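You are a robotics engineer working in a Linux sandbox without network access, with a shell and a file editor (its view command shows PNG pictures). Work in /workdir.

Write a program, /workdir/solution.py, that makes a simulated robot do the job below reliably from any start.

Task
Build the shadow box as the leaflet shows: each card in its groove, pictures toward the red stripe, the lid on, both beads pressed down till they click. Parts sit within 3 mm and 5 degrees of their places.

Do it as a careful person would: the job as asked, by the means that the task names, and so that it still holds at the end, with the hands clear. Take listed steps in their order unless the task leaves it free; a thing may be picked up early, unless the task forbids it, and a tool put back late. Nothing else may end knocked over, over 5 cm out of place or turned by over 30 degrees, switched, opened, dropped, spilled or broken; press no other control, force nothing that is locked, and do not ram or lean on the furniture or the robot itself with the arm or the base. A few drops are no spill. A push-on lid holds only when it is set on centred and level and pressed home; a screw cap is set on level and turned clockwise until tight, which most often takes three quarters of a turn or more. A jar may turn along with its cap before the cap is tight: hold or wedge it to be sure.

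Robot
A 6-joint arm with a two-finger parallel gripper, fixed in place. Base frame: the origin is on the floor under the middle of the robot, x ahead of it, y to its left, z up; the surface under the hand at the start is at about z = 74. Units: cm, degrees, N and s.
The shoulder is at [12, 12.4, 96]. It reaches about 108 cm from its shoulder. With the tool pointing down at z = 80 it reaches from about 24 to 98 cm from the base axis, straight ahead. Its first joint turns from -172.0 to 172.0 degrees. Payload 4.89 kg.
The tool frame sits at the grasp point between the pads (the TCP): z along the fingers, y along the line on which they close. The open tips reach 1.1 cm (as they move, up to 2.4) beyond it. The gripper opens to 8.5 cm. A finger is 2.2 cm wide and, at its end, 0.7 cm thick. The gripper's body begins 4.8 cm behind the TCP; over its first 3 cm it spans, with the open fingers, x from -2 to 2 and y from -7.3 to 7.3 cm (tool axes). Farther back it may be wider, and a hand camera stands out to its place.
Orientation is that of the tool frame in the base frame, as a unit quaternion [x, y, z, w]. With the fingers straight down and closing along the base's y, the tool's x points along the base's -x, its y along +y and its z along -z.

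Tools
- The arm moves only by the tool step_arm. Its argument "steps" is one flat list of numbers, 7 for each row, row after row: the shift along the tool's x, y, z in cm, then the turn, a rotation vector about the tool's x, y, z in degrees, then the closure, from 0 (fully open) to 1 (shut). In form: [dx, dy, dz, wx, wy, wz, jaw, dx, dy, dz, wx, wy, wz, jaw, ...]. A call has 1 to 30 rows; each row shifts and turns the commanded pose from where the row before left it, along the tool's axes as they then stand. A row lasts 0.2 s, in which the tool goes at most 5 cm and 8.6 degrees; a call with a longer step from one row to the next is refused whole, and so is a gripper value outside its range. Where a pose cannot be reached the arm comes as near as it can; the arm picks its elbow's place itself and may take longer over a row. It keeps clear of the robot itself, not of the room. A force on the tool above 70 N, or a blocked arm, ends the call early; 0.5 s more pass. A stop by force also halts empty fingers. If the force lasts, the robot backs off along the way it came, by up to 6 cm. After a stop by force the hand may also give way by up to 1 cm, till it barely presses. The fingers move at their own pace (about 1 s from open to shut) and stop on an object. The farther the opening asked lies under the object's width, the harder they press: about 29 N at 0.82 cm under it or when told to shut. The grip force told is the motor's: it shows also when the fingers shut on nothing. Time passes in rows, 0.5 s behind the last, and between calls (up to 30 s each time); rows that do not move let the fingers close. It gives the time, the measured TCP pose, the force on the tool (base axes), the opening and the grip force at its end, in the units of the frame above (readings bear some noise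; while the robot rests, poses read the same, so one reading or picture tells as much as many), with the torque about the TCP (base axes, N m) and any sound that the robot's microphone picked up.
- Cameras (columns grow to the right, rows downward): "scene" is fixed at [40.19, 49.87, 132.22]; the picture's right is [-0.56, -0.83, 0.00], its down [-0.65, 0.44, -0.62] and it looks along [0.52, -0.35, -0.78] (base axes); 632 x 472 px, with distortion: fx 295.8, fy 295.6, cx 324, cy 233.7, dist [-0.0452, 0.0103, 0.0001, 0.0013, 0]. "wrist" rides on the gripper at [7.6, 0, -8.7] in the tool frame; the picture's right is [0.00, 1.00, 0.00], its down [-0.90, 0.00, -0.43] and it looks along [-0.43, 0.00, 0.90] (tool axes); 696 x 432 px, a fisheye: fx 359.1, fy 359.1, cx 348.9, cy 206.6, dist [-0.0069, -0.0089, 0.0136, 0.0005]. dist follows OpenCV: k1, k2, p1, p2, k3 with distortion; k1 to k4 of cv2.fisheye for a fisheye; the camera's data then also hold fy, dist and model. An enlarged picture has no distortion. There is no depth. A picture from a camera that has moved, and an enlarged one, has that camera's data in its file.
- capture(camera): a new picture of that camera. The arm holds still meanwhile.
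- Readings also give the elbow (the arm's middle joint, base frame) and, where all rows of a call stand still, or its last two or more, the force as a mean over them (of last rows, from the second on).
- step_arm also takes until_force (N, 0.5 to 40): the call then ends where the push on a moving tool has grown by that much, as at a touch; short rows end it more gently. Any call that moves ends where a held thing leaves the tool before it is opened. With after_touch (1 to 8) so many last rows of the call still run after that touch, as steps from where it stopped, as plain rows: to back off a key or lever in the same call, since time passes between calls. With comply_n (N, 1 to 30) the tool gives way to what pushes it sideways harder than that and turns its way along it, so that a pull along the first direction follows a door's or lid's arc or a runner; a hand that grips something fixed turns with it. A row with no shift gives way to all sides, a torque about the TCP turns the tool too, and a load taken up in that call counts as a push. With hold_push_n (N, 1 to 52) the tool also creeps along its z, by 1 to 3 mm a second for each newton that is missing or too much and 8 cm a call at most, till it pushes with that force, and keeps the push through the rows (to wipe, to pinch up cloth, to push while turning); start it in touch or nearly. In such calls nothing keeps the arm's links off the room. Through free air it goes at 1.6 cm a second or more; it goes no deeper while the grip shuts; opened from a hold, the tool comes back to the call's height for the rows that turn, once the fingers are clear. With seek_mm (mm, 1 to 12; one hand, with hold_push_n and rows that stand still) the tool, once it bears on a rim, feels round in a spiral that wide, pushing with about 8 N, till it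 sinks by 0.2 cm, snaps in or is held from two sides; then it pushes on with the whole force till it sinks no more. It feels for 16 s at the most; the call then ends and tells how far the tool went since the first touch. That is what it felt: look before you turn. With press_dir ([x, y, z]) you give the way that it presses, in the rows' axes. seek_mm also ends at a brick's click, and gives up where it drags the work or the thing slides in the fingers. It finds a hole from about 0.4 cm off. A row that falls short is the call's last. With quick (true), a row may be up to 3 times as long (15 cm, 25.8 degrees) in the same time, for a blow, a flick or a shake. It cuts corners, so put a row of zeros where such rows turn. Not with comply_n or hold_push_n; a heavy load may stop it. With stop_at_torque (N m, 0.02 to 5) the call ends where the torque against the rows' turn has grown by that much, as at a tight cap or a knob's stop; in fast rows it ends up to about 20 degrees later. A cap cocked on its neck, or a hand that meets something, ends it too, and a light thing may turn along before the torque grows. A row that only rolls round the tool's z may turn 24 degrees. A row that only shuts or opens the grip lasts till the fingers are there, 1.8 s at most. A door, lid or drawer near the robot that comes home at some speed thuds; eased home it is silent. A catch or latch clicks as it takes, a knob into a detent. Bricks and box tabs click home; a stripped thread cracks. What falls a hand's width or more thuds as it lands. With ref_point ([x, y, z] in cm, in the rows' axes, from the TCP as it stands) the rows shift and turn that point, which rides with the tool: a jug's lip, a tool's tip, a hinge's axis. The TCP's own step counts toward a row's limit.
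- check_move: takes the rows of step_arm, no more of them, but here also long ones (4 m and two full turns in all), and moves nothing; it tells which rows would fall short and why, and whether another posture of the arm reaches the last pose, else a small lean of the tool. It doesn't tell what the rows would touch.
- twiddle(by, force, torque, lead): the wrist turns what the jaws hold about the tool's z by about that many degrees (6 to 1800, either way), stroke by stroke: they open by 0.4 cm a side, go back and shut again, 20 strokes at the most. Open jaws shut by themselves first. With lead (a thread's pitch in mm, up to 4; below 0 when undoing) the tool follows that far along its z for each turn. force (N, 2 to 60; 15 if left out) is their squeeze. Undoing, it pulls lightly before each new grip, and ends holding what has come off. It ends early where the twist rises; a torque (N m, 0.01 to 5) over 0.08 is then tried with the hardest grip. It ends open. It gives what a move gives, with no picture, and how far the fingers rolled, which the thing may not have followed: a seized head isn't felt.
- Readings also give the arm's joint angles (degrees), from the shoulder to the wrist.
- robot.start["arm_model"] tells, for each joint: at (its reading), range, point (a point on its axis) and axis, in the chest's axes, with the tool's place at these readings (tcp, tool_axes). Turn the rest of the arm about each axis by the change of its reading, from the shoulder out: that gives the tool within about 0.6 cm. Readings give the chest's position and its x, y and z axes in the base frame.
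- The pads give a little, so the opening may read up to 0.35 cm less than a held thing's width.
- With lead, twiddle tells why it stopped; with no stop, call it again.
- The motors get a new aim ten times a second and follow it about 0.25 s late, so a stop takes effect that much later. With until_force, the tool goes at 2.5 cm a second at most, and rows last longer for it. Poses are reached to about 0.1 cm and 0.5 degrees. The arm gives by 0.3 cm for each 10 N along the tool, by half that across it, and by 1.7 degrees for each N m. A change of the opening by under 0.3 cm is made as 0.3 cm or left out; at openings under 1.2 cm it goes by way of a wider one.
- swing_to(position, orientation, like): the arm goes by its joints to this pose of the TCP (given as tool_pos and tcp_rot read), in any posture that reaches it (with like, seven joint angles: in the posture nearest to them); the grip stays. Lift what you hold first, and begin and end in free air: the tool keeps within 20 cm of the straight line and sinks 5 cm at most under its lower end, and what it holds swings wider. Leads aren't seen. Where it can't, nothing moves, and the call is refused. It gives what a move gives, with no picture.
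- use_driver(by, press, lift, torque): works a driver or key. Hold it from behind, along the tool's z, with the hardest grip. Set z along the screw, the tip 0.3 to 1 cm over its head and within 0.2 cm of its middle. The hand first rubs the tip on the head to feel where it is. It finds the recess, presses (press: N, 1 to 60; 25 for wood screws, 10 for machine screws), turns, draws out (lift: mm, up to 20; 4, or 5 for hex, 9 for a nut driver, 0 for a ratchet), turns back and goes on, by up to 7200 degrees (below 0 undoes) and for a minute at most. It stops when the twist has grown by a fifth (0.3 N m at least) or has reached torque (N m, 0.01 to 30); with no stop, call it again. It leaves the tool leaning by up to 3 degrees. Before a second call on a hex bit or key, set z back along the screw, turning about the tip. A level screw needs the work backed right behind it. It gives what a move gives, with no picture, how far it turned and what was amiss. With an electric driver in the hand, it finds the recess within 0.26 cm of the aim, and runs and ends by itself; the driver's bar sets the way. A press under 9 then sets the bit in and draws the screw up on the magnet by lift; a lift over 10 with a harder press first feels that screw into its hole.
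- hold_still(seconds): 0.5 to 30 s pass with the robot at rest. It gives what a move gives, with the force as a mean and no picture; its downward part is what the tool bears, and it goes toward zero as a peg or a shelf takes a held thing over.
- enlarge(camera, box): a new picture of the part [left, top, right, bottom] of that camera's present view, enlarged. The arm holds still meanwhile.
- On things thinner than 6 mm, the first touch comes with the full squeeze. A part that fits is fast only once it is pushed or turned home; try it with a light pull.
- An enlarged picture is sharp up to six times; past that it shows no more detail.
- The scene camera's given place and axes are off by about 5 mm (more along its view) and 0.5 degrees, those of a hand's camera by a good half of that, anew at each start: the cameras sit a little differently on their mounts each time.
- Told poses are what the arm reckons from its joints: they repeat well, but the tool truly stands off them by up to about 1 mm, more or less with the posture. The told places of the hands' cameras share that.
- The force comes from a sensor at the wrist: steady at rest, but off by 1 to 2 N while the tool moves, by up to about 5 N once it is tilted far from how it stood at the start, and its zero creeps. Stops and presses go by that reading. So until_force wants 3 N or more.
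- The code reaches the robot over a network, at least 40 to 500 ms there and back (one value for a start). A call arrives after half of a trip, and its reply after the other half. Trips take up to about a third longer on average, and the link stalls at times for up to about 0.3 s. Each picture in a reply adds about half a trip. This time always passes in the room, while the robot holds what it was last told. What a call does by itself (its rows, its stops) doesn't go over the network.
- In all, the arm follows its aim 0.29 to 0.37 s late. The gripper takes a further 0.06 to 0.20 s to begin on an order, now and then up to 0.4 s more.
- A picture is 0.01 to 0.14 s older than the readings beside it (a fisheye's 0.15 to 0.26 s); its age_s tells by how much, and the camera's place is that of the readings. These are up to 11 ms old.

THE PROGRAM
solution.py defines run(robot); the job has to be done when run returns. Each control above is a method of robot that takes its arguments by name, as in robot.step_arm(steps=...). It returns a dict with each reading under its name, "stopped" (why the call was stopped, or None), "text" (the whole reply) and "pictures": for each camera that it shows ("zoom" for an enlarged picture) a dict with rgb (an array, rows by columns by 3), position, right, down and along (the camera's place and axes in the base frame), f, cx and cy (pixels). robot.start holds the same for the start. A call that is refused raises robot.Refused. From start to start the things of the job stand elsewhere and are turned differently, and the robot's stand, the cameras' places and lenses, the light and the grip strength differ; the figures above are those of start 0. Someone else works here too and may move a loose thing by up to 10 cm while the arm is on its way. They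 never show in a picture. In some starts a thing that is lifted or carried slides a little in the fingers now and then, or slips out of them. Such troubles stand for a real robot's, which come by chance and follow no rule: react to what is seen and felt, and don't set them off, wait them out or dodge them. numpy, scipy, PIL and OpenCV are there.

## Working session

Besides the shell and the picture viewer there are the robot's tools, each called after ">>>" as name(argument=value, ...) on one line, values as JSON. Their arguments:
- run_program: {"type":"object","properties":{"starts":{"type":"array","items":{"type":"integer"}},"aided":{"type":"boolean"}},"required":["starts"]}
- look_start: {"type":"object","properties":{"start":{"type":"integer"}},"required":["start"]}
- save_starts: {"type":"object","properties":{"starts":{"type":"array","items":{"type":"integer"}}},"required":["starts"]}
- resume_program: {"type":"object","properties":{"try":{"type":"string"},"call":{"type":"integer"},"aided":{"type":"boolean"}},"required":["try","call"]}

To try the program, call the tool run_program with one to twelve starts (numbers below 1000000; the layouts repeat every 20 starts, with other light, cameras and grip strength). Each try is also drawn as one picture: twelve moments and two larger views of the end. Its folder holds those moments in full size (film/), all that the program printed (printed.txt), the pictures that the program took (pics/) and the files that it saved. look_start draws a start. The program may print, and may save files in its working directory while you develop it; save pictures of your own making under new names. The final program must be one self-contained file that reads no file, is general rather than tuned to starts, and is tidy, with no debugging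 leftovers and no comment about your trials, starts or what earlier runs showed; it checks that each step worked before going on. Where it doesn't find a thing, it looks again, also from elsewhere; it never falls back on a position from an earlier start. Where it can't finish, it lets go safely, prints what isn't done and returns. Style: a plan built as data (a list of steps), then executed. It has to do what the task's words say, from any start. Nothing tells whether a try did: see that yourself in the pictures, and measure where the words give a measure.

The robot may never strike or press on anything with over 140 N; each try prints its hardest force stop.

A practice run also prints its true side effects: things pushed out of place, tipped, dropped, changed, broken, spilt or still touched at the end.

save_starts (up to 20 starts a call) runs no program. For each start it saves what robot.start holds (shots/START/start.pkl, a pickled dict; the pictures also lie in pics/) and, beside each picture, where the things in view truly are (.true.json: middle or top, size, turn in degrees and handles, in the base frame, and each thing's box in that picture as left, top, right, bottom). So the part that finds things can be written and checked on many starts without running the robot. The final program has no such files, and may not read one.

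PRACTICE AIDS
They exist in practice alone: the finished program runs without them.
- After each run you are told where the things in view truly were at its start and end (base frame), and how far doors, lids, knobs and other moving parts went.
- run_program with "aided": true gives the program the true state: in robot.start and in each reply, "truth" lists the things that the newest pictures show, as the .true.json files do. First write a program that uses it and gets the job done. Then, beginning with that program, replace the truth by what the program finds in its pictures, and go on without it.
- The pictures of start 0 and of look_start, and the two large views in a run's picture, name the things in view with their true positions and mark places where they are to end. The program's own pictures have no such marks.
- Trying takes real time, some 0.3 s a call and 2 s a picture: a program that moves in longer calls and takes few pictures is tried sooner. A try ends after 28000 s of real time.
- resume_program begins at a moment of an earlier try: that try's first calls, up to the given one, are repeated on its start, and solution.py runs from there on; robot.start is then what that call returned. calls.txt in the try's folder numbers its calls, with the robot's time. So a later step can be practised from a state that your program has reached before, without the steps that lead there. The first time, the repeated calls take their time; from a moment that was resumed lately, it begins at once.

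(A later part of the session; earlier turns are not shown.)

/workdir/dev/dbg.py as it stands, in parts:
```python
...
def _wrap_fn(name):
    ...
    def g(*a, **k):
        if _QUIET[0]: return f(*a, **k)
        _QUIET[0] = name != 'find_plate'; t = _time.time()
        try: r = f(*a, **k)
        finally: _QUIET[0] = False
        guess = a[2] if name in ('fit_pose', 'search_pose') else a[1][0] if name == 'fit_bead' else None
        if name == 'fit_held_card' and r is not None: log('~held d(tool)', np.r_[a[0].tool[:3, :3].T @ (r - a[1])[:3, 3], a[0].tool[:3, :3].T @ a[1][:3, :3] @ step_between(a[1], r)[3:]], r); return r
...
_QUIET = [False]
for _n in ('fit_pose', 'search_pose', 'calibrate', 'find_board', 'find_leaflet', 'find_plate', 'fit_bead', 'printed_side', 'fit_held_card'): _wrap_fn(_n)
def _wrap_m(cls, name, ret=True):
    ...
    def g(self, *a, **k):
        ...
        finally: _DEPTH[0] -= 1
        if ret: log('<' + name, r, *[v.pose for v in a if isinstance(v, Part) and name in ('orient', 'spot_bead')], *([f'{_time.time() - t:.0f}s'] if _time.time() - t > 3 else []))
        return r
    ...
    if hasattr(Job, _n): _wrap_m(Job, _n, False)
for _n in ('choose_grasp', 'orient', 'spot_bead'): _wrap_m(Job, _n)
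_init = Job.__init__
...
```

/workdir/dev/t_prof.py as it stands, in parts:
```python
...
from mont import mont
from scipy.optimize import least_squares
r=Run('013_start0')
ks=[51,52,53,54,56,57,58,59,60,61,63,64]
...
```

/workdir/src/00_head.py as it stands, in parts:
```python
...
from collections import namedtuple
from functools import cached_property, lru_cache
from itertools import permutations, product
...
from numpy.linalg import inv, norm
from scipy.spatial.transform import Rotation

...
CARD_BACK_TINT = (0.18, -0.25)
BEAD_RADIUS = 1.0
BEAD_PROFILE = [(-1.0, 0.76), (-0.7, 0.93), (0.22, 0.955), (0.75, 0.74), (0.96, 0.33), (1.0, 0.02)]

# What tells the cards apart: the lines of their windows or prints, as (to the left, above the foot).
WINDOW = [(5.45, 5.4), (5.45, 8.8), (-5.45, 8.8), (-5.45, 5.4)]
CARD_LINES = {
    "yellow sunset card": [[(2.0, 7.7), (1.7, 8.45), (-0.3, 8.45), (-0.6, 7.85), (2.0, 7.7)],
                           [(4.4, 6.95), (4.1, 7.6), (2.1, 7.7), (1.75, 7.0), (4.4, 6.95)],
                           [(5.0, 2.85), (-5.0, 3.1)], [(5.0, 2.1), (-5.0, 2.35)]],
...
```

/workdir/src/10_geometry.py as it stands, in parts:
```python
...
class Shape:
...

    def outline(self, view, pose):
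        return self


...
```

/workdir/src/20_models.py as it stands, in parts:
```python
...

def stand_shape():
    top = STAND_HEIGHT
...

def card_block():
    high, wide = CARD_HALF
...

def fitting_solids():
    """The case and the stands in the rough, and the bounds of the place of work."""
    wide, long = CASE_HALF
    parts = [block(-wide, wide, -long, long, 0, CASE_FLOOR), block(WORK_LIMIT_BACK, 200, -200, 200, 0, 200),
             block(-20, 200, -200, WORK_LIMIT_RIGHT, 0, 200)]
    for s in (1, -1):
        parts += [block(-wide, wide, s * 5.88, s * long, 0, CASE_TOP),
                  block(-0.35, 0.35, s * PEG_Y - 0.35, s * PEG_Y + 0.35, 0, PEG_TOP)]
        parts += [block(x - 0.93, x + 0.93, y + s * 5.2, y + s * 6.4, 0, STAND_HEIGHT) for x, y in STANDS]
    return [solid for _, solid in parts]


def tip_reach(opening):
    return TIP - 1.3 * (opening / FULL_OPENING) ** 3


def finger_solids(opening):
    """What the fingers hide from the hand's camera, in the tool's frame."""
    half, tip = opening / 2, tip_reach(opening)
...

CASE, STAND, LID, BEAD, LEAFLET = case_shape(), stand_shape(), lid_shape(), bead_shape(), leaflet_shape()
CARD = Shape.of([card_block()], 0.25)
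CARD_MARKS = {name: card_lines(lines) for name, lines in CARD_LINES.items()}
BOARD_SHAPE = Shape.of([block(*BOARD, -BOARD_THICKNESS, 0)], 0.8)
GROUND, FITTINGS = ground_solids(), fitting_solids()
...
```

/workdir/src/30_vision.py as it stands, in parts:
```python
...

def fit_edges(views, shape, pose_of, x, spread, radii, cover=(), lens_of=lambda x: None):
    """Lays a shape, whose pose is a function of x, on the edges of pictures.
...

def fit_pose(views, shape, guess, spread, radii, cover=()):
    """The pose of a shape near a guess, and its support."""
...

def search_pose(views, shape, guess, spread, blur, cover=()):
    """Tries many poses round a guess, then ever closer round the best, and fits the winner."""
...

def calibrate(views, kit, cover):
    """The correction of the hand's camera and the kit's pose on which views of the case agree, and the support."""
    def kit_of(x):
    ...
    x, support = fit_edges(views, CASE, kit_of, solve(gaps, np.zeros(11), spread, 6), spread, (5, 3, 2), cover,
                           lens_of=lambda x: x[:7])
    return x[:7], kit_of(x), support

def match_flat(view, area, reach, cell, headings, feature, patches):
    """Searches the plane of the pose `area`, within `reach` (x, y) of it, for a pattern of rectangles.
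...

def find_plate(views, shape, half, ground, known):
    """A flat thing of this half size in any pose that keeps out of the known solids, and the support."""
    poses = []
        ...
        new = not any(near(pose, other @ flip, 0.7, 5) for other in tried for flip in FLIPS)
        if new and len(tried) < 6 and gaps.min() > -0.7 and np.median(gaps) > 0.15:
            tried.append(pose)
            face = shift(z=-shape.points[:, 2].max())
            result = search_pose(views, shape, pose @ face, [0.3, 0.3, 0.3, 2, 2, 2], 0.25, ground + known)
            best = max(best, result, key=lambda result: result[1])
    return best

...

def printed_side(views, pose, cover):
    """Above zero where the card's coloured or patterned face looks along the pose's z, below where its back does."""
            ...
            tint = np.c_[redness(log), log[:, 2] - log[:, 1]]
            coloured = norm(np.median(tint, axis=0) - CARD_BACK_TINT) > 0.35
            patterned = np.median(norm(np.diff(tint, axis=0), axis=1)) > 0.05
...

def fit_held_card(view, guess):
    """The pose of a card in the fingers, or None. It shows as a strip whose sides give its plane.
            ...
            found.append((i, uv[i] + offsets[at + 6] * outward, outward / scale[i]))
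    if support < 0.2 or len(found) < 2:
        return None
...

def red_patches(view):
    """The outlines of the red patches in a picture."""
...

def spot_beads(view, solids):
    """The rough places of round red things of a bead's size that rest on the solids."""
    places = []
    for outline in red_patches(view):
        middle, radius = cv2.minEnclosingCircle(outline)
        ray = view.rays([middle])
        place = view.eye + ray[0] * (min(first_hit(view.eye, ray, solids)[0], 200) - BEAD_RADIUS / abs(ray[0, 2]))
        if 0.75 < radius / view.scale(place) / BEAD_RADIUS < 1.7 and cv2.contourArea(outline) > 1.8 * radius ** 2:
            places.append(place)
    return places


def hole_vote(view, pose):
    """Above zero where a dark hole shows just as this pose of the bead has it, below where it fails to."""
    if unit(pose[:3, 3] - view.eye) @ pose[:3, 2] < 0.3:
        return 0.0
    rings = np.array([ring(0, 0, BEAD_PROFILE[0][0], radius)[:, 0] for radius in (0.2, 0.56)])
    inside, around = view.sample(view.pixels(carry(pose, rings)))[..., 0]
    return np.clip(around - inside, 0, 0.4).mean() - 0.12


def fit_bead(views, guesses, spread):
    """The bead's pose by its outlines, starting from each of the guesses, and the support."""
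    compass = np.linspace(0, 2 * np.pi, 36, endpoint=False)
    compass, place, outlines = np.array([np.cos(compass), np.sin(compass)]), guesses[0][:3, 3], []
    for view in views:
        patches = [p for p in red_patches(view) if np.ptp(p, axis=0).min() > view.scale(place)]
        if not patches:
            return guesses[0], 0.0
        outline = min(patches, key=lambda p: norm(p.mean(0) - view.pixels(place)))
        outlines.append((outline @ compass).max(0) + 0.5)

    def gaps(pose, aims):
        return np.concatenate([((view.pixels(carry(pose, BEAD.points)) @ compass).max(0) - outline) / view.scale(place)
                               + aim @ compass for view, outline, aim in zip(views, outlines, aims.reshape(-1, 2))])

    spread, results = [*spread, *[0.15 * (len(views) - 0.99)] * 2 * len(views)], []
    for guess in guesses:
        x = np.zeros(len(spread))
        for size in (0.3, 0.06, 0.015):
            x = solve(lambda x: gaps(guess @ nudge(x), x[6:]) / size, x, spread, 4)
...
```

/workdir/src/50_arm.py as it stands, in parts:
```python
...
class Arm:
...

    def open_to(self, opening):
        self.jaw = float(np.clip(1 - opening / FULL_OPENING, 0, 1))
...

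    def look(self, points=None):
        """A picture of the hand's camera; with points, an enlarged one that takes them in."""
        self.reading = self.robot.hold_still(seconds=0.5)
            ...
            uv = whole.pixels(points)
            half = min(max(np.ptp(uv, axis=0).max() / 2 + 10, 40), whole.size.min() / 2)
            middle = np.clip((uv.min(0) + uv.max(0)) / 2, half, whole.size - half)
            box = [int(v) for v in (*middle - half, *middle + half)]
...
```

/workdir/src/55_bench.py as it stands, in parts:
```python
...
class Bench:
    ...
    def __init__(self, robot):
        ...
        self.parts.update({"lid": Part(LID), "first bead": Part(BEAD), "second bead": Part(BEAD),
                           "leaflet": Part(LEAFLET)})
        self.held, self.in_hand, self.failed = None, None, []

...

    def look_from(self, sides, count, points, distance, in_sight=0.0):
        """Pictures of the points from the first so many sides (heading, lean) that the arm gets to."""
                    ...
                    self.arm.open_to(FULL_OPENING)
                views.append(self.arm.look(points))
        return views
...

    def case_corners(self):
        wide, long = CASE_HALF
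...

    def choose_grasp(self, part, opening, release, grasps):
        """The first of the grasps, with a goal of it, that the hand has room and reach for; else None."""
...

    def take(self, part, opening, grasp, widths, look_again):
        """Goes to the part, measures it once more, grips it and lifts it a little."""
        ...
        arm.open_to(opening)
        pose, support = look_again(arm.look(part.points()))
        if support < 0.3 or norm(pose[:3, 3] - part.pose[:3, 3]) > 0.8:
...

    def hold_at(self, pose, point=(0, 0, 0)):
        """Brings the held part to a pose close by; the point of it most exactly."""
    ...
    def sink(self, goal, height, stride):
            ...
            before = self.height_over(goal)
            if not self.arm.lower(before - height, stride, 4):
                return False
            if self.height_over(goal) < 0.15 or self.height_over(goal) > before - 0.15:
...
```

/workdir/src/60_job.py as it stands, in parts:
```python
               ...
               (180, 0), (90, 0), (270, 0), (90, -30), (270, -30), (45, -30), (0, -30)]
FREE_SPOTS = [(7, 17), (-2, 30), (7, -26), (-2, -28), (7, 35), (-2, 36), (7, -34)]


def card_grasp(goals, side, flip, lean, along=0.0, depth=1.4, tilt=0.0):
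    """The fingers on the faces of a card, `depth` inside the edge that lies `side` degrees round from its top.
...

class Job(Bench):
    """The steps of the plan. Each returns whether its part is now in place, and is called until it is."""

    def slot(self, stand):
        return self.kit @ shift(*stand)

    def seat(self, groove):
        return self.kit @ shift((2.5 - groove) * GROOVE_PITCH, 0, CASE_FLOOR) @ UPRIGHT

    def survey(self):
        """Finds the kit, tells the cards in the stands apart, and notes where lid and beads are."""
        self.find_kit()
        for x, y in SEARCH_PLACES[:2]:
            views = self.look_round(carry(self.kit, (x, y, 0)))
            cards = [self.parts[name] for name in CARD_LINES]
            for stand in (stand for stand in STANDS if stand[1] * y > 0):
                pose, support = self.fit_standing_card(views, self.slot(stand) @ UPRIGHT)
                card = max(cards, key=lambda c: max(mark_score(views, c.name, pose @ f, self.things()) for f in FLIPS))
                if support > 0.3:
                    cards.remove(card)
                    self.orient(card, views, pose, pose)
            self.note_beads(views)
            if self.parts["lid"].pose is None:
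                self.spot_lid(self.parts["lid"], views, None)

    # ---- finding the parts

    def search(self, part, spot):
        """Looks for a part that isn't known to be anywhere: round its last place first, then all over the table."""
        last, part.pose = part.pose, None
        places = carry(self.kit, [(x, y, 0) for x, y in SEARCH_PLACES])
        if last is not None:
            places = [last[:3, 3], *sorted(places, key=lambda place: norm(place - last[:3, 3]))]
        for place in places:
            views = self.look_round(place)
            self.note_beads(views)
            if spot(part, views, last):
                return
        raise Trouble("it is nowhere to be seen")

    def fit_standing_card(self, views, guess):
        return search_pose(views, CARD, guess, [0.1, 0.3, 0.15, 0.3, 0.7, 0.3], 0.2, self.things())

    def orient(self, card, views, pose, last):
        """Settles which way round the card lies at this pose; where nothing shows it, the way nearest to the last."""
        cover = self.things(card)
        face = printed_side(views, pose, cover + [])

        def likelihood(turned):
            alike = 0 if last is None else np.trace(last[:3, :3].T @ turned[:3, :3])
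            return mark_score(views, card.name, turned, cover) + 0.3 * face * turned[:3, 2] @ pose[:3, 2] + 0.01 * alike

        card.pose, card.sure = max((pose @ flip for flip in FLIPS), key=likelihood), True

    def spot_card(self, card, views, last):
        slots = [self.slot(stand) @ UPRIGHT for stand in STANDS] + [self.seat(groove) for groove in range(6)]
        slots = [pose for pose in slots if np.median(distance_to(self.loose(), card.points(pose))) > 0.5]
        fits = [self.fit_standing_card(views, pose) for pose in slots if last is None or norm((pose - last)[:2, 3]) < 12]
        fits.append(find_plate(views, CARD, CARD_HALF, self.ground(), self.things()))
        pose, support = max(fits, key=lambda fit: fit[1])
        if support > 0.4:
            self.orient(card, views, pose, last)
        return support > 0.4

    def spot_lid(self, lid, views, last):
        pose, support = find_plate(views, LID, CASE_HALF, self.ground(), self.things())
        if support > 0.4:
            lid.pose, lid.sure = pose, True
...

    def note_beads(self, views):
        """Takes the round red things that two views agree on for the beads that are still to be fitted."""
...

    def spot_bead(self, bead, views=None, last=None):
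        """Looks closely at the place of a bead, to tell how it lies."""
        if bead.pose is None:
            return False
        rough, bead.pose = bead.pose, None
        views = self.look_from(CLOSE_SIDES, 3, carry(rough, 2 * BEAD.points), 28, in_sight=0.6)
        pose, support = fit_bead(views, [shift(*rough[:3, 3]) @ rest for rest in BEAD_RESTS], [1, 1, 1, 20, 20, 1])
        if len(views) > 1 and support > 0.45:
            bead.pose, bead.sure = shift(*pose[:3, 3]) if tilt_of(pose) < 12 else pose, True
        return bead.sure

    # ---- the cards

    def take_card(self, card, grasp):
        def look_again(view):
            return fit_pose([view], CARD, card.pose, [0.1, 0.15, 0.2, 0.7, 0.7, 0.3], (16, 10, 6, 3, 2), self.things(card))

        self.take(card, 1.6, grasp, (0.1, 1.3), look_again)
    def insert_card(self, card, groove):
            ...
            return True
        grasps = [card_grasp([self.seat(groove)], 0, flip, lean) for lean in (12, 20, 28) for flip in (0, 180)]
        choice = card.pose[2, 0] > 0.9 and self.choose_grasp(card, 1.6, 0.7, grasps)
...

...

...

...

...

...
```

View /tmp/m.png

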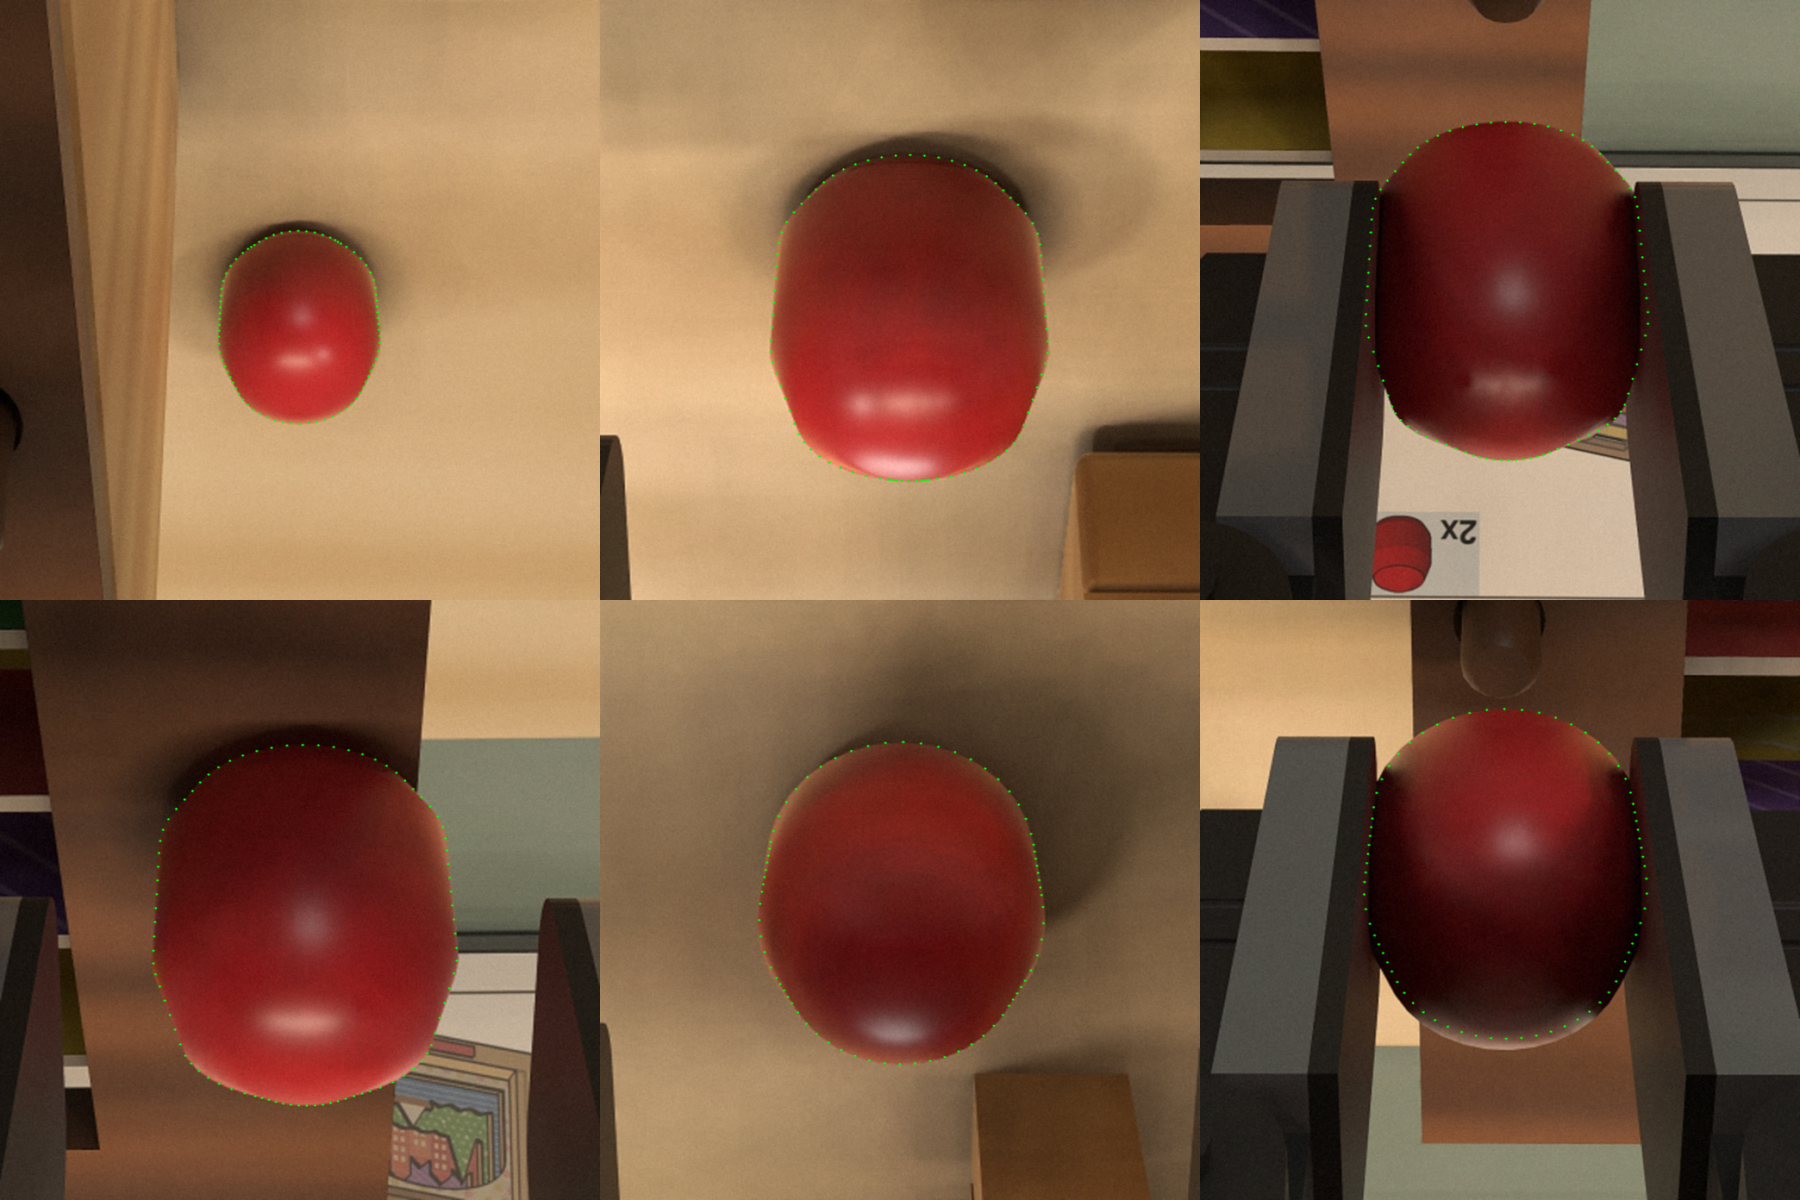

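```bash
cd /workdir
python - <<'E'
import re
def sub(path, old, new, count=1):
    s=open(path).read(); assert old in s, (path, old[:60]); open(path,'w').write(s.replace(old,new) if count==0 else s.replace(old,new,count))
def between(path, a, b, new):
    s=open(path).read(); i=s.index(a); j=s.index(b,i) if b else len(s); open(path,'w').write(s[:i]+new+s[j:])
H,G,M,V,A,B,J=['src/'+n for n in('00_head.py','10_geometry.py','20_models.py','30_vision.py','50_arm.py','55_bench.py','60_job.py')]
between(H,'CARD_BACK_TINT','\n# What tells','''BEAD_RADIUS = 1.0
BEAD_PROFILE = [(-1.0, 0.8), (-0.71, 0.985), (0.19, 0.995), (0.75, 0.81), (1.02, 0.4), (1.05, 0.02)]

# Tints, as the logarithms of red and of blue over green.
LID_TINT = (0.42, -0.2)
CARD_TINTS = {"yellow sunset card": (0.24, -0.9), "purple hill card": (0.34, 0.36), "red town card": (0.91, -0.17),
              "green tree card": (-0.3, -0.59), "blue river card": (-0.34, 0.32), "cream arch card": (0.16, -0.22)}
''')
between(M,'def fitting_solids','def tip_reach','''def fitting_solids():
    """The stands in the rough, and the bounds of the place of work."""
    parts = [block(WORK_LIMIT_BACK, 200, -200, 200, 0, 200), block(-20, 200, -200, WORK_LIMIT_RIGHT, 0, 200)]
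    for (x, y), s in product(STANDS, (1, -1)):
        parts.append(block(x - 0.93, x + 0.93, y + s * 5.2, y + s * 6.4, 0, STAND_HEIGHT))
    return [solid for _, solid in parts]


def rough_case_shape():
    wide, long = CASE_HALF
    parts = [block(-wide, wide, -long, long, 0, CASE_FLOOR)]
    for s in (1, -1):
        parts += [block(-wide, wide, s * 5.88, s * long, 0, CASE_TOP),
                  block(-0.35, 0.35, s * PEG_Y - 0.35, s * PEG_Y + 0.35, 0, PEG_TOP)]
    return Shape.of(parts, 1)


''')
sub(M,'CARD = Shape.of([card_block()], 0.25)','CARD, ROUGH_CASE = Shape.of([card_block()], 0.25), rough_case_shape()')
sub(M,"CASE, STAND, LID, BEAD, LEAFLET = case_shape(), stand_shape(), lid_shape(), bead_shape(), leaflet_shape()","CASE, LID, BEAD, LEAFLET = case_shape(), lid_shape(), bead_shape(), leaflet_shape()")
between(M,'def stand_shape','def card_block','''def board_shape():
    """The board with the jaws of its stands."""
    jaws = [block(x + a * 0.125, x + a * 0.93, y + b * 5.2, y + b * 6.4, 0, STAND_HEIGHT)
            for (x, y), a, b in product(STANDS, (1, -1), (1, -1))]
    return Shape.of([block(*BOARD, -BOARD_THICKNESS, 0)] + jaws, 0.6)


''')
sub(M,"BOARD_SHAPE = Shape.of([block(*BOARD, -BOARD_THICKNESS, 0)], 0.8)","BARE_BOARD, BOARD_WITH_STANDS = Shape.of([block(*BOARD, -BOARD_THICKNESS, 0)], 0.8), board_shape()")
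sub(V,'BOARD_SHAPE','BARE_BOARD',0)

# vision
between(V,'def fit_edges','def fit_pose','''def fit_edges(views, shape, pose_of, x, spread, radii, cover=(), lens_of=lambda x, i: None):
    """Lays a shape on the edges of pictures. Its pose, and the lens of view i, are functions of x.

    Returns x and the support: the share of the shape's visible points that have an edge right at them.
    """
    def gaps(x):
        return np.concatenate([((views[i].pixels(carry(pose_of(x), points), lens_of(x, i)) - uv) * normal).sum(1)
                               for i, points, uv, normal in matches])

    for radius in radii:
        T, matches, visible = pose_of(x), [], 0.0
        for i, view in enumerate(views):
            view.lens = view.lens if lens_of(x, i) is None else lens_of(x, i)
            edges = shape.outline(view, T)
            seen = view.sees(carry(T, edges.points), moved_solids(T, edges.solids) + list(cover))
            visible += seen.sum() + 0.03 * len(seen)
            if seen.any():
                points, tangents = edges.points[seen], edges.tangents[seen] @ T[:3, :3].T
                uv, normal, found = view.edges_near(carry(T, points), tangents, radius)
                matches.append((i, points[found], uv[found], normal[found]))
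        if sum(len(points) for _, points, _, _ in matches) < 6:
            return x, 0.0
        x = solve(lambda x: gaps(x) * 4 / radius, x, spread, 3)
    return x, np.sum(np.abs(gaps(x)) < 1.2) / visible


''')
between(V,'def search_pose','def calibrate','''def search_pose(views, shape, guess, spread, blur, cover=(), tries=2000):
    """Tries many poses round a guess, then ever closer round the best, and fits the winner."""
    random, best = np.random.default_rng(0), guess[None]
    for scale in 0.6 ** np.arange(5 + int(max(spread[:3]))):
        poses = np.repeat(best, tries // len(best), axis=0) @ nudges(random.normal(size=(tries, 6)) * spread * scale)
        score = np.zeros(tries)
        for view in views:
            edges = shape.outline(view, best[0])
            seen = view.sees(carry(best[0], edges.points), moved_solids(best[0], edges.solids) + list(cover))
            i = random.permutation(np.flatnonzero(seen))[:150]
            score += len(i) and len(i) * scores(view, edges.points[i], edges.tangents[i], poses, blur * scale)
        best = poses[np.argsort(-score)[:40]]
    return fit_pose(views, shape, best[0], spread, (5, 3, 2), cover)


''')
sub(V,'lens_of=lambda x: x[:7]','lens_of=lambda x, i: x[:7]')
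s=open(V).read(); i=s.index('def calibrate'); j=s.index('def match_flat')
s=s[:i]+s[i:j].replace("kit's pose on which views of the case","case's pose on which views of it").replace('kit','case')+s[j:]; open(V,'w').write(s)
sub(V,'''def find_plate(views, shape, half, ground, known):
    """A flat thing of this half size in any pose that keeps out of the known solids, and the support."""''','''def find_plate(views, shape, half, ground, known, looks_right):
    """A flat thing of this half size in any pose that keeps out of the known solids, and the support."""''')
sub(V,'''        if new and len(tried) < 6 and gaps.min() > -0.7 and np.median(gaps) > 0.15:
            tried.append(pose)
            face = shift(z=-shape.points[:, 2].max())
            result = search_pose(views, shape, pose @ face, [0.3, 0.3, 0.3, 2, 2, 2], 0.25, ground + known)
            best = max(best, result, key=lambda result: result[1])
''','''        guess = pose @ shift(z=-shape.points[:, 2].max())
        if new and gaps.min() > -0.7 and np.median(gaps) > 0.15 and looks_right(guess):
            tried.append(pose)
            fit = search_pose(views, shape, guess, [0.3, 0.3, 0.3, 2, 2, 2], 0.25, ground + known)
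            best = max(best, fit, key=lambda fit: fit[1] * looks_right(fit[0]))
            if len(tried) == 6:
                break
''')
between(V,'def printed_side','def fit_held_card','''def border_tints(view, pose, half, cover):
    """The tints that show along the border of a flat thing, and how much this view of it counts (0 to 1)."""
    x, y = np.subtract(half, 0.45)
    border = carry(pose, Shape.of([block(-x, x, -y, y, 0, 1e-3)], 0.6).points)
    seen, facing = view.sees(border, cover), abs(unit(view.eye - pose[:3, 3]) @ pose[:3, 2])
    log = view.sample(view.pixels(border)[None])[0][seen]
    return (log - log[:, 1:2])[:, ::2], facing * seen.mean() * (facing > 0.25 and seen.sum() > 20)


def lid_score(views, pose, cover):
    """The share of a lid's border that is dark brown."""
    looks = [border_tints(view, pose @ shift(z=LID_THICKNESS), CASE_HALF, cover) for view in views]
    shares = [weight * np.mean(norm(tints - LID_TINT, axis=1) < 0.2) for tints, weight in looks if weight]
    return sum(shares) / (sum(weight for _, weight in looks) + 0.1)


def face_score(views, name, pose, cover):
    """From -1 to 1: how well the colours agree with this card at the pose. A back is like a plain cream face."""
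    votes = []
    for view in views:
        tints, weight = border_tints(view, pose, CARD_HALF, cover)
        if weight:
            shown = min(CARD_TINTS, key=lambda other: norm(np.median(tints, axis=0) - CARD_TINTS[other]))
            if "cream" in shown and np.median(norm(np.diff(tints, axis=0), axis=1)) < 0.05:
                shown = "back"
            expected = name if (view.eye - pose[:3, 3]) @ pose[:3, 2] > 0 else "back"
            votes.append(weight if shown == expected else -weight)
    return sum(votes) / (np.abs(votes).sum() + 0.1)


''')
between(V,'    if support < 0.2 or len(found) < 2:','def red_patches','''    if support < 0.2 or not any(i for i, _, _ in found):
        return None
    grip = shift(*carry(view.tool, (0, 0, TIP - 1))) @ framed(pose[:3, :3].T, np.zeros(3))

    def slid(x):
        return grip @ nudge([x[0], x[1], 0, 0, 0, x[2]]) @ inv(grip) @ pose

    def gaps(x):
        return np.array([(view.pixels(carry(slid(x), corners[i])) - place) @ outward for i, place, outward in found])

    return slid(least_squares(lambda x: np.r_[gaps(x) / 0.04, x / (0.6, 0.2, 0.7)], np.zeros(3)).x)


''')
sub(H,'from scipy.spatial','from scipy.optimize import least_squares\nfrom scipy.spatial')
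between(V,'def red_patches',None,'''def spot_beads(view, solids):
    """The rough places of round red things of a bead's size that rest on the solids."""
    red, places = (redness(view.log) > 0.72).astype(np.uint8), []
    for outline in cv2.findContours(red, cv2.RETR_EXTERNAL, cv2.CHAIN_APPROX_NONE)[0]:
        middle, radius = cv2.minEnclosingCircle(outline)
        if len(outline) > 25 and cv2.contourArea(cv2.convexHull(outline)) > 1.8 * radius ** 2:
            ray = view.rays([middle])
            place = view.eye + ray[0] * (min(first_hit(view.eye, ray, solids)[0], 200) - BEAD_RADIUS / abs(ray[0, 2]))
            if 0.75 < radius / view.scale(place) / BEAD_RADIUS < 1.7:
                places.append(place)
    return places


def crossing(eyes, points):
    """Where the lines of sight from the eyes through the points come closest together."""
    rays = unit(np.subtract(points, eyes))
    across = np.eye(3) - rays[:, :, None] * rays[:, None]
    return np.linalg.solve(across.sum(0), np.einsum("nij,nj->i", across, eyes))


def hole_vote(view, pose):
    """Above zero where a dark hole shows just as this pose of the bead has it, below where it fails to."""
    if unit(pose[:3, 3] - view.eye) @ pose[:3, 2] < 0.3:
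        return 0.0
    rings = np.array([ring(0, 0, BEAD_PROFILE[0][0], radius)[:, 0] for radius in (0.2, 0.6)])
    inside, around = view.sample(view.pixels(carry(pose, rings)))[..., 0]
    return np.clip(around - inside, 0, 0.4).mean() - 0.12


def fit_bead(views, place):
    """The pose of a bead near a place, in whichever way it rests, and the support."""
    lens, spread, fits = views[0].lens, [0.3, 0.3, 0.3, 15, 15, 1] + [0.06] * 2 * len(views), []
    for guess in (shift(*place) @ rest for rest in BEAD_RESTS):
        x, support = fit_edges(views, BEAD, lambda x: guess @ nudge(x), np.zeros(len(spread)), spread, (14, 9, 6, 4, 3),
                               lens_of=lambda x, i: lens + np.pad(x[6 + 2 * i:8 + 2 * i], (0, 5)))
        fits.append((guess @ nudge(x), support, sum(hole_vote(view, guess @ nudge(x)) for view in views)))
    return max(fits, key=lambda fit: fit[1] + 0.5 * fit[2])[:2]


''')

# bench
sub(B,'''                           "leaflet": Part(LEAFLET)})
''','''                           "leaflet": Part(LEAFLET), "case": Part(ROUGH_CASE)})
        self.case = self.parts["case"]
''')
between(B,'    def case_corners','    def choose_grasp','''    def move_case(self, pose):
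        """Notes where the case stands, with all that is fitted to it."""
        motion = pose @ inv(self.case.pose)
        for part in self.parts.values():
            if part.done or part is self.case:
                part.pose = motion @ part.pose

    def find_kit(self):
        """Finds the board from afar, then it and the case from close by, and tunes the hand's camera on the case."""
        arm = self.arm
        kit, support = find_board(arm.look_from_room())
        self.kit = self.case.pose = kit if support > 0.4 else shift(60, 0, TABLE_Z + BOARD_THICKNESS)
        arm.open_to(FULL_OPENING)
        for x, y in ((-12, 0), (-12, 25), (-12, -25), (-22, 0)):
            if self.try_to_go(self.kit @ shift(x, y, 38) @ pointing_down(180)):
                view = arm.look()
                kit, support = max((fit_pose([view], BARE_BOARD, guess, [3, 3, 0.3, 0.01, 0.01, 3], (20, 12, 8, 5, 3))
                                    for guess in (self.kit, find_board(view)[0])), key=lambda fit: fit[1])
                if support > 0.45:
                    break
        else:
            raise Trouble("the board wasn't found")
        self.kit = self.case.pose = kit
        self.parts["leaflet"].pose, _ = find_leaflet(view, kit)
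        self.fit_case([view], 0.5)
        sides = [(145, 25), (215, 25), (270, -5), (90, -5), (180, 10), (180, 30)]
        views = self.look_from(sides, 4, self.case.points(), 29)
        lens, case, support = calibrate(views, self.case.pose, self.loose(self.case))
        if len(views) < 3 or support < 0.45:
            raise Trouble("the views of the case don't agree")
        arm.lens = view.lens = lens
        self.case.pose, self.kit = case, shift(z=case[2, 3] - kit[2, 3]) @ kit
        self.fit_board([view])

    def fit_board(self, views):
        spread = [0.3, 0.3, 1e-3, 1e-3, 1e-3, 0.4]
        kit, support = fit_pose(views, BOARD_WITH_STANDS, self.kit, spread, (12, 8, 5, 3, 2), self.loose())
        if support > 0.35:
            self.kit = kit

    def fit_case(self, views, needed):
        """Measures anew just where the case stands, seeking it farther off if it has moved."""
        lid, cover = self.parts["lid"], self.loose(self.case, *[part for part in self.parts.values() if part.done])
        shape, spread = CLOSED_CASE if lid.done else CASE, np.array([0.3, 0.3, 1e-3, 1e-3, 1e-3, 0.6])
        fits = [fit_pose(views, shape, self.case.pose, spread, (7, 5, 3, 2), cover)]
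        for factor, blur, tries in ((2, 0.3, 2000), (16, 0.8, 20000)):
            if fits[-1][1] < needed:
                fits.append(search_pose(views, shape, self.case.pose, factor * spread, blur, cover, tries))
        pose, support = max(fits, key=lambda fit: fit[1])
        if support < 0.35:
            raise Trouble("the case isn't where it was")
        self.move_case(pose)

    def track_case(self):
        """Looks at the case from where the hand is. It must be close to where it was."""
        before = self.case.pose
        self.fit_case([self.arm.look(self.case.points())], 0.5)
        if not near(before, self.case.pose, 1, 4):
            raise Trouble("the case has been moved")

''')
sub(M,"CARD_MARKS =","CLOSED_CASE = CASE.joined(LID, shift(z=CASE_TOP))\nCARD_MARKS =")
sub(G,'''    def outline(self, view, pose):
        return self
''','''    def joined(self, other, pose):
        both = copy(self)
        both.points = np.vstack([self.points, carry(pose, other.points)])
        both.tangents = np.vstack([self.tangents, other.tangents @ pose[:3, :3].T])
        both.solids = self.solids + moved_solids(pose, other.solids)
        return both

    def outline(self, view, pose):
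        return self
''')
sub(H,'from functools','from copy import copy\nfrom functools')
sub(B,'stride, 4):\n                return False','stride, 6):\n                return False')
between(J,'class Job','    def search','''class Job(Bench):
    """The steps of the plan. Each returns whether its part is now in place, and is called until it is."""

    def slot(self, stand):
        return self.kit @ shift(*stand) @ UPRIGHT

    def seat(self, groove):
        return self.case.pose @ shift((2.5 - groove) * GROOVE_PITCH, 0, CASE_FLOOR) @ UPRIGHT

    def survey(self):
        """Finds the kit, tells the cards in the stands apart, and notes where lid and beads are."""
        self.find_kit()
        cards = [self.parts[name] for name in CARD_LINES]
        for x, y in SEARCH_PLACES[:2]:
            views = self.look_round(carry(self.kit, (x, y, 0)))
            for stand in (stand for stand in STANDS if stand[1] * y > 0):
                pose, support = self.fit_standing_card(views, self.slot(stand))
                if support > 0.3:
                    card = max(cards, key=lambda card: self.way_round(card, views, pose, pose)[1])
                    card.pose, card.sure = self.way_round(card, views, pose, pose)[0], True
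                    cards.remove(card)
            self.note_beads(views)
            if self.parts["lid"].pose is None:
                self.spot_lid(self.parts["lid"], views, None)

    # ---- finding the parts

''')
between(J,'    def search','    def note_beads','''    def search(self, part, spot):
        """Looks for a part that isn't known to be anywhere: round its last place first, then all over the table."""
        last, part.pose = part.pose, None
        places = carry(self.kit, [(x, y, 0) for x, y in SEARCH_PLACES])
        if last is not None:
            places = [last[:3, 3], *sorted(places, key=lambda place: norm(place - last[:3, 3]))]
        for place in places:
            views = self.look_round(place)
            self.fit_board(views)
            self.note_beads(views)
            if spot(part, views, last):
                return
        raise Trouble("it is nowhere to be seen")

    def fit_standing_card(self, views, guess):
        return search_pose(views, CARD, guess, [0.1, 0.3, 0.15, 0.3, 0.7, 0.3], 0.2, self.things())

    def way_round(self, card, views, pose, last):
        """Which way round the card would lie at this pose, and how well that agrees with the views."""
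        cover, poses = self.things(card), [pose @ flip for flip in FLIPS]
        score = [mark_score(views, card.name, T, cover) + 0.3 * face_score(views, card.name, T, cover)
                 + (0 if last is None else 0.01 * np.trace(last[:3, :3].T @ T[:3, :3])) for T in poses]
        return poses[np.argmax(score)], max(score)

    def spot_card(self, card, views, last):
        def looks_right(pose):
            return max(face_score(views, card.name, pose @ flip, self.things()) for flip in FLIPS[:2]) >= 0

        slots = [self.slot(stand) for stand in STANDS] + [self.seat(groove) for groove in range(6)]
        slots = [pose for pose in slots if np.median(distance_to(self.loose(), card.points(pose))) > 0.5]
        fits = [self.fit_standing_card(views, pose) for pose in slots if last is None or norm((pose - last)[:2, 3]) < 12]
        fits.append(find_plate(views, CARD, CARD_HALF, self.ground(), self.things(), looks_right))
        pose, support = max(fits, key=lambda fit: fit[1])
        if support > 0.4:
            card.pose, card.sure = self.way_round(card, views, pose, last)[0], True
        return card.sure

    def spot_lid(self, lid, views, last):
        pose, support = find_plate(views, LID, CASE_HALF, self.ground(), self.things(),
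                                   lambda pose: lid_score(views, pose, self.things()) > 0.5)
        if support > 0.5:
            lid.pose, lid.sure = pose, True
        return lid.sure

''')
between(J,'    def spot_bead','    # ---- the cards','''    def spot_bead(self, bead, views=None, last=None):
        """Looks closely at the place of a bead, to tell how it lies."""
        if bead.pose is None:
            return False
        rough, bead.pose, sights = bead.pose[:3, 3], None, []
        for view in self.look_from(CLOSE_SIDES, 3, rough + BEAD.points, 28, in_sight=0.7, margin=4):
            places = spot_beads(view, self.ground() + self.things())
            sights += [(view, min(places, key=lambda place: norm(place - rough)))] if places else []
        if len(sights) < 2:
            return False
        views, places = zip(*sights)
        pose, support = fit_bead(views, crossing([view.eye for view in views], places))
        if support > 0.45:
            bead.pose, bead.sure = shift(*pose[:3, 3]) if tilt_of(pose) < 20 else pose, True
        return bead.sure

''')
sub(J,'depth=1.4','depth=1.9'); sub(J,'(12, 20, 28)','(14, 22, 30)')
sub(J,'''        self.go([shift(z=depth + 1.5) @ self.seat(groove) @ inv(self.in_hand)])
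        self.track_case()
        for _ in range(2):
''','''        for _ in range(2):
            over_rib = shift(z=depth + 1.5) @ self.seat(groove) @ shift(z=-GROOVE_PITCH / 2)
            self.go([over_rib @ inv(self.in_hand)])
            self.track_case()
''')
between(J,'    # ---- the lid','    # ---- running','''    # ---- the lid

    def put_lid_on(self, lid):
        arm = self.arm
        if not lid.sure:
            self.search(lid, self.spot_lid)

        def look_again(view):
            return search_pose([view], LID, lid.pose, [0.2, 0.2, 0.2, 1, 1, 1], 0.2, self.ground() + self.things(lid))

        homes = [self.case.pose @ shift(z=CASE_TOP) @ spin("z", turn) for turn in (0, 180)]
        if any(near(lid.pose, home, 0.25, 2) for home in homes):
            return True
        grasps = [straight_grasp(shift(z=1.0) @ pointing_down(heading, lean) @ shift(z=-TIP - abs(lean) / 60), homes)
                  for lean in (0, -15, 15, -30, 30) for heading in (90, 270, 0, 180, 45, 135, 225, 315)]
        choice = self.choose_grasp(lid, 4.5, 3.2, grasps)
        if not choice:
            raise Trouble("there is no way to take it")
        self.take(lid, 4.5, choice[0], (1.2, 2.6), look_again)
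        on_case, depth = inv(self.case.pose) @ choice[1], PEG_TOP - CASE_TOP
        over = shift(z=depth + 3) @ choice[1] @ inv(self.in_hand)
        self.go(sorted([over @ shift(y=side * 15) for side in (1, -1)], key=lambda T: norm((T - arm.pose)[:3, 3])))
        self.track_case()
        home = self.case.pose @ on_case
        for _ in range(2):
            self.go([shift(z=depth + 1.5) @ home @ inv(self.in_hand)])
            self.measure_held(arm.look(lid.points(self.held_pose())), [0.1, 0.1, 0.4, 1.5, 1.5, 1.5])
            self.hold_at(shift(z=depth + 0.6) @ home)
            self.sink(home, -0.5, 0.12)
            if self.height_over(home) < 0.4:
                break
            arm.rise(depth + 1.5 - self.height_over(home), 0.7)
        else:
            raise Trouble("it doesn't go onto the pegs")
        self.let_go(3.2)
        lid.pose, support = look_again(arm.look(lid.points()))
        lid.sure = support > 0.3
        return lid.sure and near(lid.pose, home, 0.25, 2)

    # ---- the beads

    def take_bead(self, bead, grasp):
        def look_again(view):
            level = shift(*bead.pose[:3, 3])
            pose, support = search_pose([view], Shape.joined(BEAD, BEAD, np.eye(4)), bead.pose, [0.15, 0.15, 0.15, 1, 1, 1], 0.1)
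            ray = pose[:3, 3] - view.eye
            return shift(*ray * (level - pose)[2, 3] / ray[2]) @ pose, support

        self.take(bead, BEAD_OPENING, grasp, (1.4, 2.3), look_again, margin=4)

    def press_bead_on(self, bead, side):
        arm = self.arm
        if not bead.sure and not self.spot_bead(bead):
            self.search(bead, self.spot_bead)

        def home():
            return self.case.pose @ shift(0, side * PEG_Y, CASE_TOP + LID_THICKNESS + BEAD_RADIUS)

        depth = PEG_TOP - CASE_TOP - LID_THICKNESS
        if tilt_of(bead.pose) < 25 and norm((bead.pose - home())[:3, 3]) < depth:
            return self.push_bead_home(bead, home())
        grasps = []
        for lean, heading in product((0, 12, -12, 25, -25), range(0, 360, 30)):
            pose = pointing_down(heading, lean) @ shift(z=0.7 - abs(lean) / 70 - TIP)
            grasps.append(straight_grasp(pose, [home() @ spin("z", turn - heading) for turn in (180, 90 * side, -90 * side)]))
        choice = tilt_of(bead.pose) < 25 and self.choose_grasp(bead, BEAD_OPENING, 2.8, grasps)
        if not choice:
            return self.turn_bead_up(bead)
        self.take_bead(bead, choice[0])
        turn = inv(home()) @ choice[1]
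        for _ in range(2):
            self.go([shift(z=depth + 2) @ home() @ turn @ inv(self.in_hand)])
            self.track_case()
            self.measure_held(arm.look(bead.points(self.held_pose()), margin=4), [0.05, 0.05, 0.4, 1, 1, 1])
            self.hold_at(shift(z=depth + 0.5) @ home() @ turn, (0, 0, -BEAD_RADIUS))
            self.sink(home(), 0, 0.08)
            if self.height_over(home()) < depth - 0.3:
                break
            arm.rise(2)
        else:
            raise Trouble("it doesn't go onto its peg")
        clicked = "snap" in arm.reading["text"] or arm.press_till_click()
        self.let_go(2.8)
        return self.check_bead(bead, home()) and clicked

    def check_bead(self, bead, home):
        view = self.arm.look(bead.points(home), margin=4)
        bead.pose, support = search_pose([view], BEAD, home, [0.05, 0.05, 0.3, 1, 1, 1], 0.1)
        bead.sure = support > 0.3
        return bead.sure and norm((bead.pose - home)[:3, 3]) < 0.5

    def push_bead_home(self, bead, home):
        """Presses a bead that sits on its peg down with the shut fingertips."""
        arm = self.arm
        arm.open_to(0)
        self.go([home @ shift(z=BEAD_RADIUS + 2.5) @ pointing_down(heading) @ shift(z=-TIP) for heading in (180, 90, 270)])
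        arm.lower(3, 0.12, 4)
        arm.press_till_click()
        seated = (carry(arm.pose, (0, 0, TIP)) - home[:3, 3])[2] < BEAD_RADIUS + 0.25
        arm.rise(3)
        arm.open_to(BEAD_OPENING)
        return self.check_bead(bead, home) and seated

    def turn_bead_up(self, bead):
        """Sets a bead down on a free spot, as nearly upright as one grasp can get it."""
        axis, place = bead.pose[:3, 2], shift(*bead.pose[:3, 3])
        toward, ranked = np.degrees(np.arctan2(axis[1], axis[0])), []
        spots = sorted((carry(self.kit, (x, y, 0)) for x, y in FREE_SPOTS), key=lambda spot: norm(spot - place[:3, 3]))
        spots = [spot for spot in spots if distance_to(self.things(bead), spot + (0, 0, 1)) > 3.5][:2]
        leans = (0, 15, -15, 30, -30, 40, -40)
        for turn, lean, after, aside in product(range(0, 360, 30), leans, leans, (0, 0.3, -0.3, 0.6, -0.6)):
            if turn % 180 == 0 or after == 0:
                pose = inv(bead.pose) @ place @ pointing_down(toward + turn, lean) @ shift(aside, 0, 0.4 - TIP)
                rests = [pointing_down(heading, after) @ inv(pose) for heading in range(0, 360, 45)]
                left = tilt_of(rests[0])
                rank = min(max(left, 20), 60) + 0.2 * max(left, 90) + 0.1 * (abs(lean) + abs(after)) + 9 * abs(aside)
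                ranked.append((rank, pose, rests))

        def goals(rests):
            return [shift(*spot[:2], spot[2] - bead.points(rest)[:, 2].min() + rest[2, 3]) @ framed(rest[:3, :3].T, np.zeros(3))
                    for spot in spots for rest in rests]

        grasps = (straight_grasp(pose, goals(rests)) for _, pose, rests in sorted(ranked, key=lambda entry: entry[0]))
        choice = self.choose_grasp(bead, BEAD_OPENING, BEAD_OPENING, grasps)
        if not choice:
            raise Trouble("there is no way to take it")
        self.take_bead(bead, choice[0])
        self.set_down(choice[1], BEAD_OPENING)
        bead.sure = False
        return False

''')
sub(J,'Shape.joined(BEAD, BEAD, np.eye(4))','BEAD')
sub(J,'FREE_SPOTS = ','BEAD_OPENING = 3.2\nFREE_SPOTS = ')
sub(B,'def look_from(self, sides, count, points, distance, in_sight=0.0):','def look_from(self, sides, count, points, distance, in_sight=0.0, margin=0.0):')
sub(B,'views.append(self.arm.look(points))','views.append(self.arm.look(points, margin))')
sub(B,'widths, look_again):','widths, look_again, margin=0.0):'); sub(B,'look_again(arm.look(part.points()))','look_again(arm.look(part.points(), margin))')
sub(B,'    def hold_at(','''    def measure_held(self, view, spread):
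        """Tells from a picture how the held part sits in the fingers."""
        pose, support = search_pose([view], self.held.shape, self.held_pose(), spread, 0.15)
        if support < 0.3:
            raise Trouble("it has slid too far in the fingers")
        self.in_hand = inv(self.arm.pose) @ pose

    def hold_at(''')
sub(A,'def look(self, points=None):\n        """A picture of the hand\'s camera; with points, an enlarged one that takes them in."""','def look(self, points=None, margin=0.0):\n        """A picture of the hand\'s camera; with points, an enlarged one that takes them in with a margin."""')
sub(A,'''            half = min(max(np.ptp(uv, axis=0).max() / 2 + 10, 40), whole.size.min() / 2)
''','''            half = min(np.ptp(uv, axis=0).max() / 2 + 10 + margin * whole.scale(points[0]), whole.size.min() / 2)
''')
sub(A,'    def open_to(','''    def press_till_click(self):
        """Presses down ever harder, up to 35 N, and eases off again. Returns whether it clicked."""
        for _ in range(8):
            self.rise(-0.25, 0.1)
            clicked = "snap" in self.reading["text"]
            if clicked or self.force[2] > 35:
                break
        self.rise(0.025 * max(self.force[2], 0), 0.2)
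        return clicked

    def open_to(''')
s=open('dev/dbg.py').read()
s=s.replace("'printed_side', ","").replace("a[1][0] if name == 'fit_bead' else None","None").replace("for _n in ('choose_grasp', 'orient', 'spot_bead')","for _n in ('choose_grasp', 'spot_bead', 'spot_card', 'spot_lid')").replace("name in ('orient', 'spot_bead')","name.startswith('spot')").replace("_QUIET[0] = name != 'find_plate'","_QUIET[0] = True")
open('dev/dbg.py','w').write(s)
E
./build.sh dbg; cd dev; cat > t_lid.py <<'E'
from replay import *
for name,ks in(('013_start0',(11,12,13,14)),('013_start12',(11,12,13,14)),('013_start0',(50,))):
    r=Run(name); K=r.state[ks[0]-1]['kit']; views=[r.view(k) for k in ks]
    t=[t for t in r.state[ks[0]-1]['truth'] if 'lid' in t['name']][0]
    pose=shift(*t['centre'])@spin('z',t['yaw']+90)@shift(z=-1.55)
    for v in views:
        tints,w=border_tints(v,pose@shift(z=.6),CASE_HALF,[]); print(name,np.median(tints,0),np.percentile(norm(tints-LID_TINT,axis=1),[50,90]),round(w,2))
    print('case wood', [np.median(border_tints(v,K@shift(0,-8.1,6)@spin('x',90),(5,5),[])[0],0) for v in views])
E
python t_lid.py 2>&1 | grep -v Warn
```

```text
013_start0 [ 0.36 -0.3 ] [0.12 0.15] 0.75
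013_start0 [ 0.35 -0.3 ] [0.12 0.15] 0.84
013_start0 [ 0.32 -0.26] [0.12 0.15] 0.94
013_start0 [ 0.32 -0.26] [0.12 0.14] 0.95
case wood [array([ 0.33, -0.45], dtype=float32), array([ 0.28, -0.38], dtype=float32), array([ 0.33, -0.47], dtype=float32), array([ 0.32, -0.44], dtype=float32)]
013_start12 [ 0.34 -0.28] [0.12 0.14] 0.74
013_start12 [ 0.33 -0.28] [0.12 0.13] 0.82
013_start12 [ 0.3  -0.23] [0.13 0.16] 0.92
013_start12 [ 0.31 -0.25] [0.13 0.15] 0.93
case wood [array([ 0.31, -0.44], dtype=float32), array([ 0.26, -0.37], dtype=float32), array([ 0.32, -0.45], dtype=float32), array([ 0.3 , -0.43], dtype=float32)]
013_start0 [ 0.32 -0.25] [0.12 0.15] 0.57
case wood [array([ 0.31, -0.26], dtype=float32)]
```

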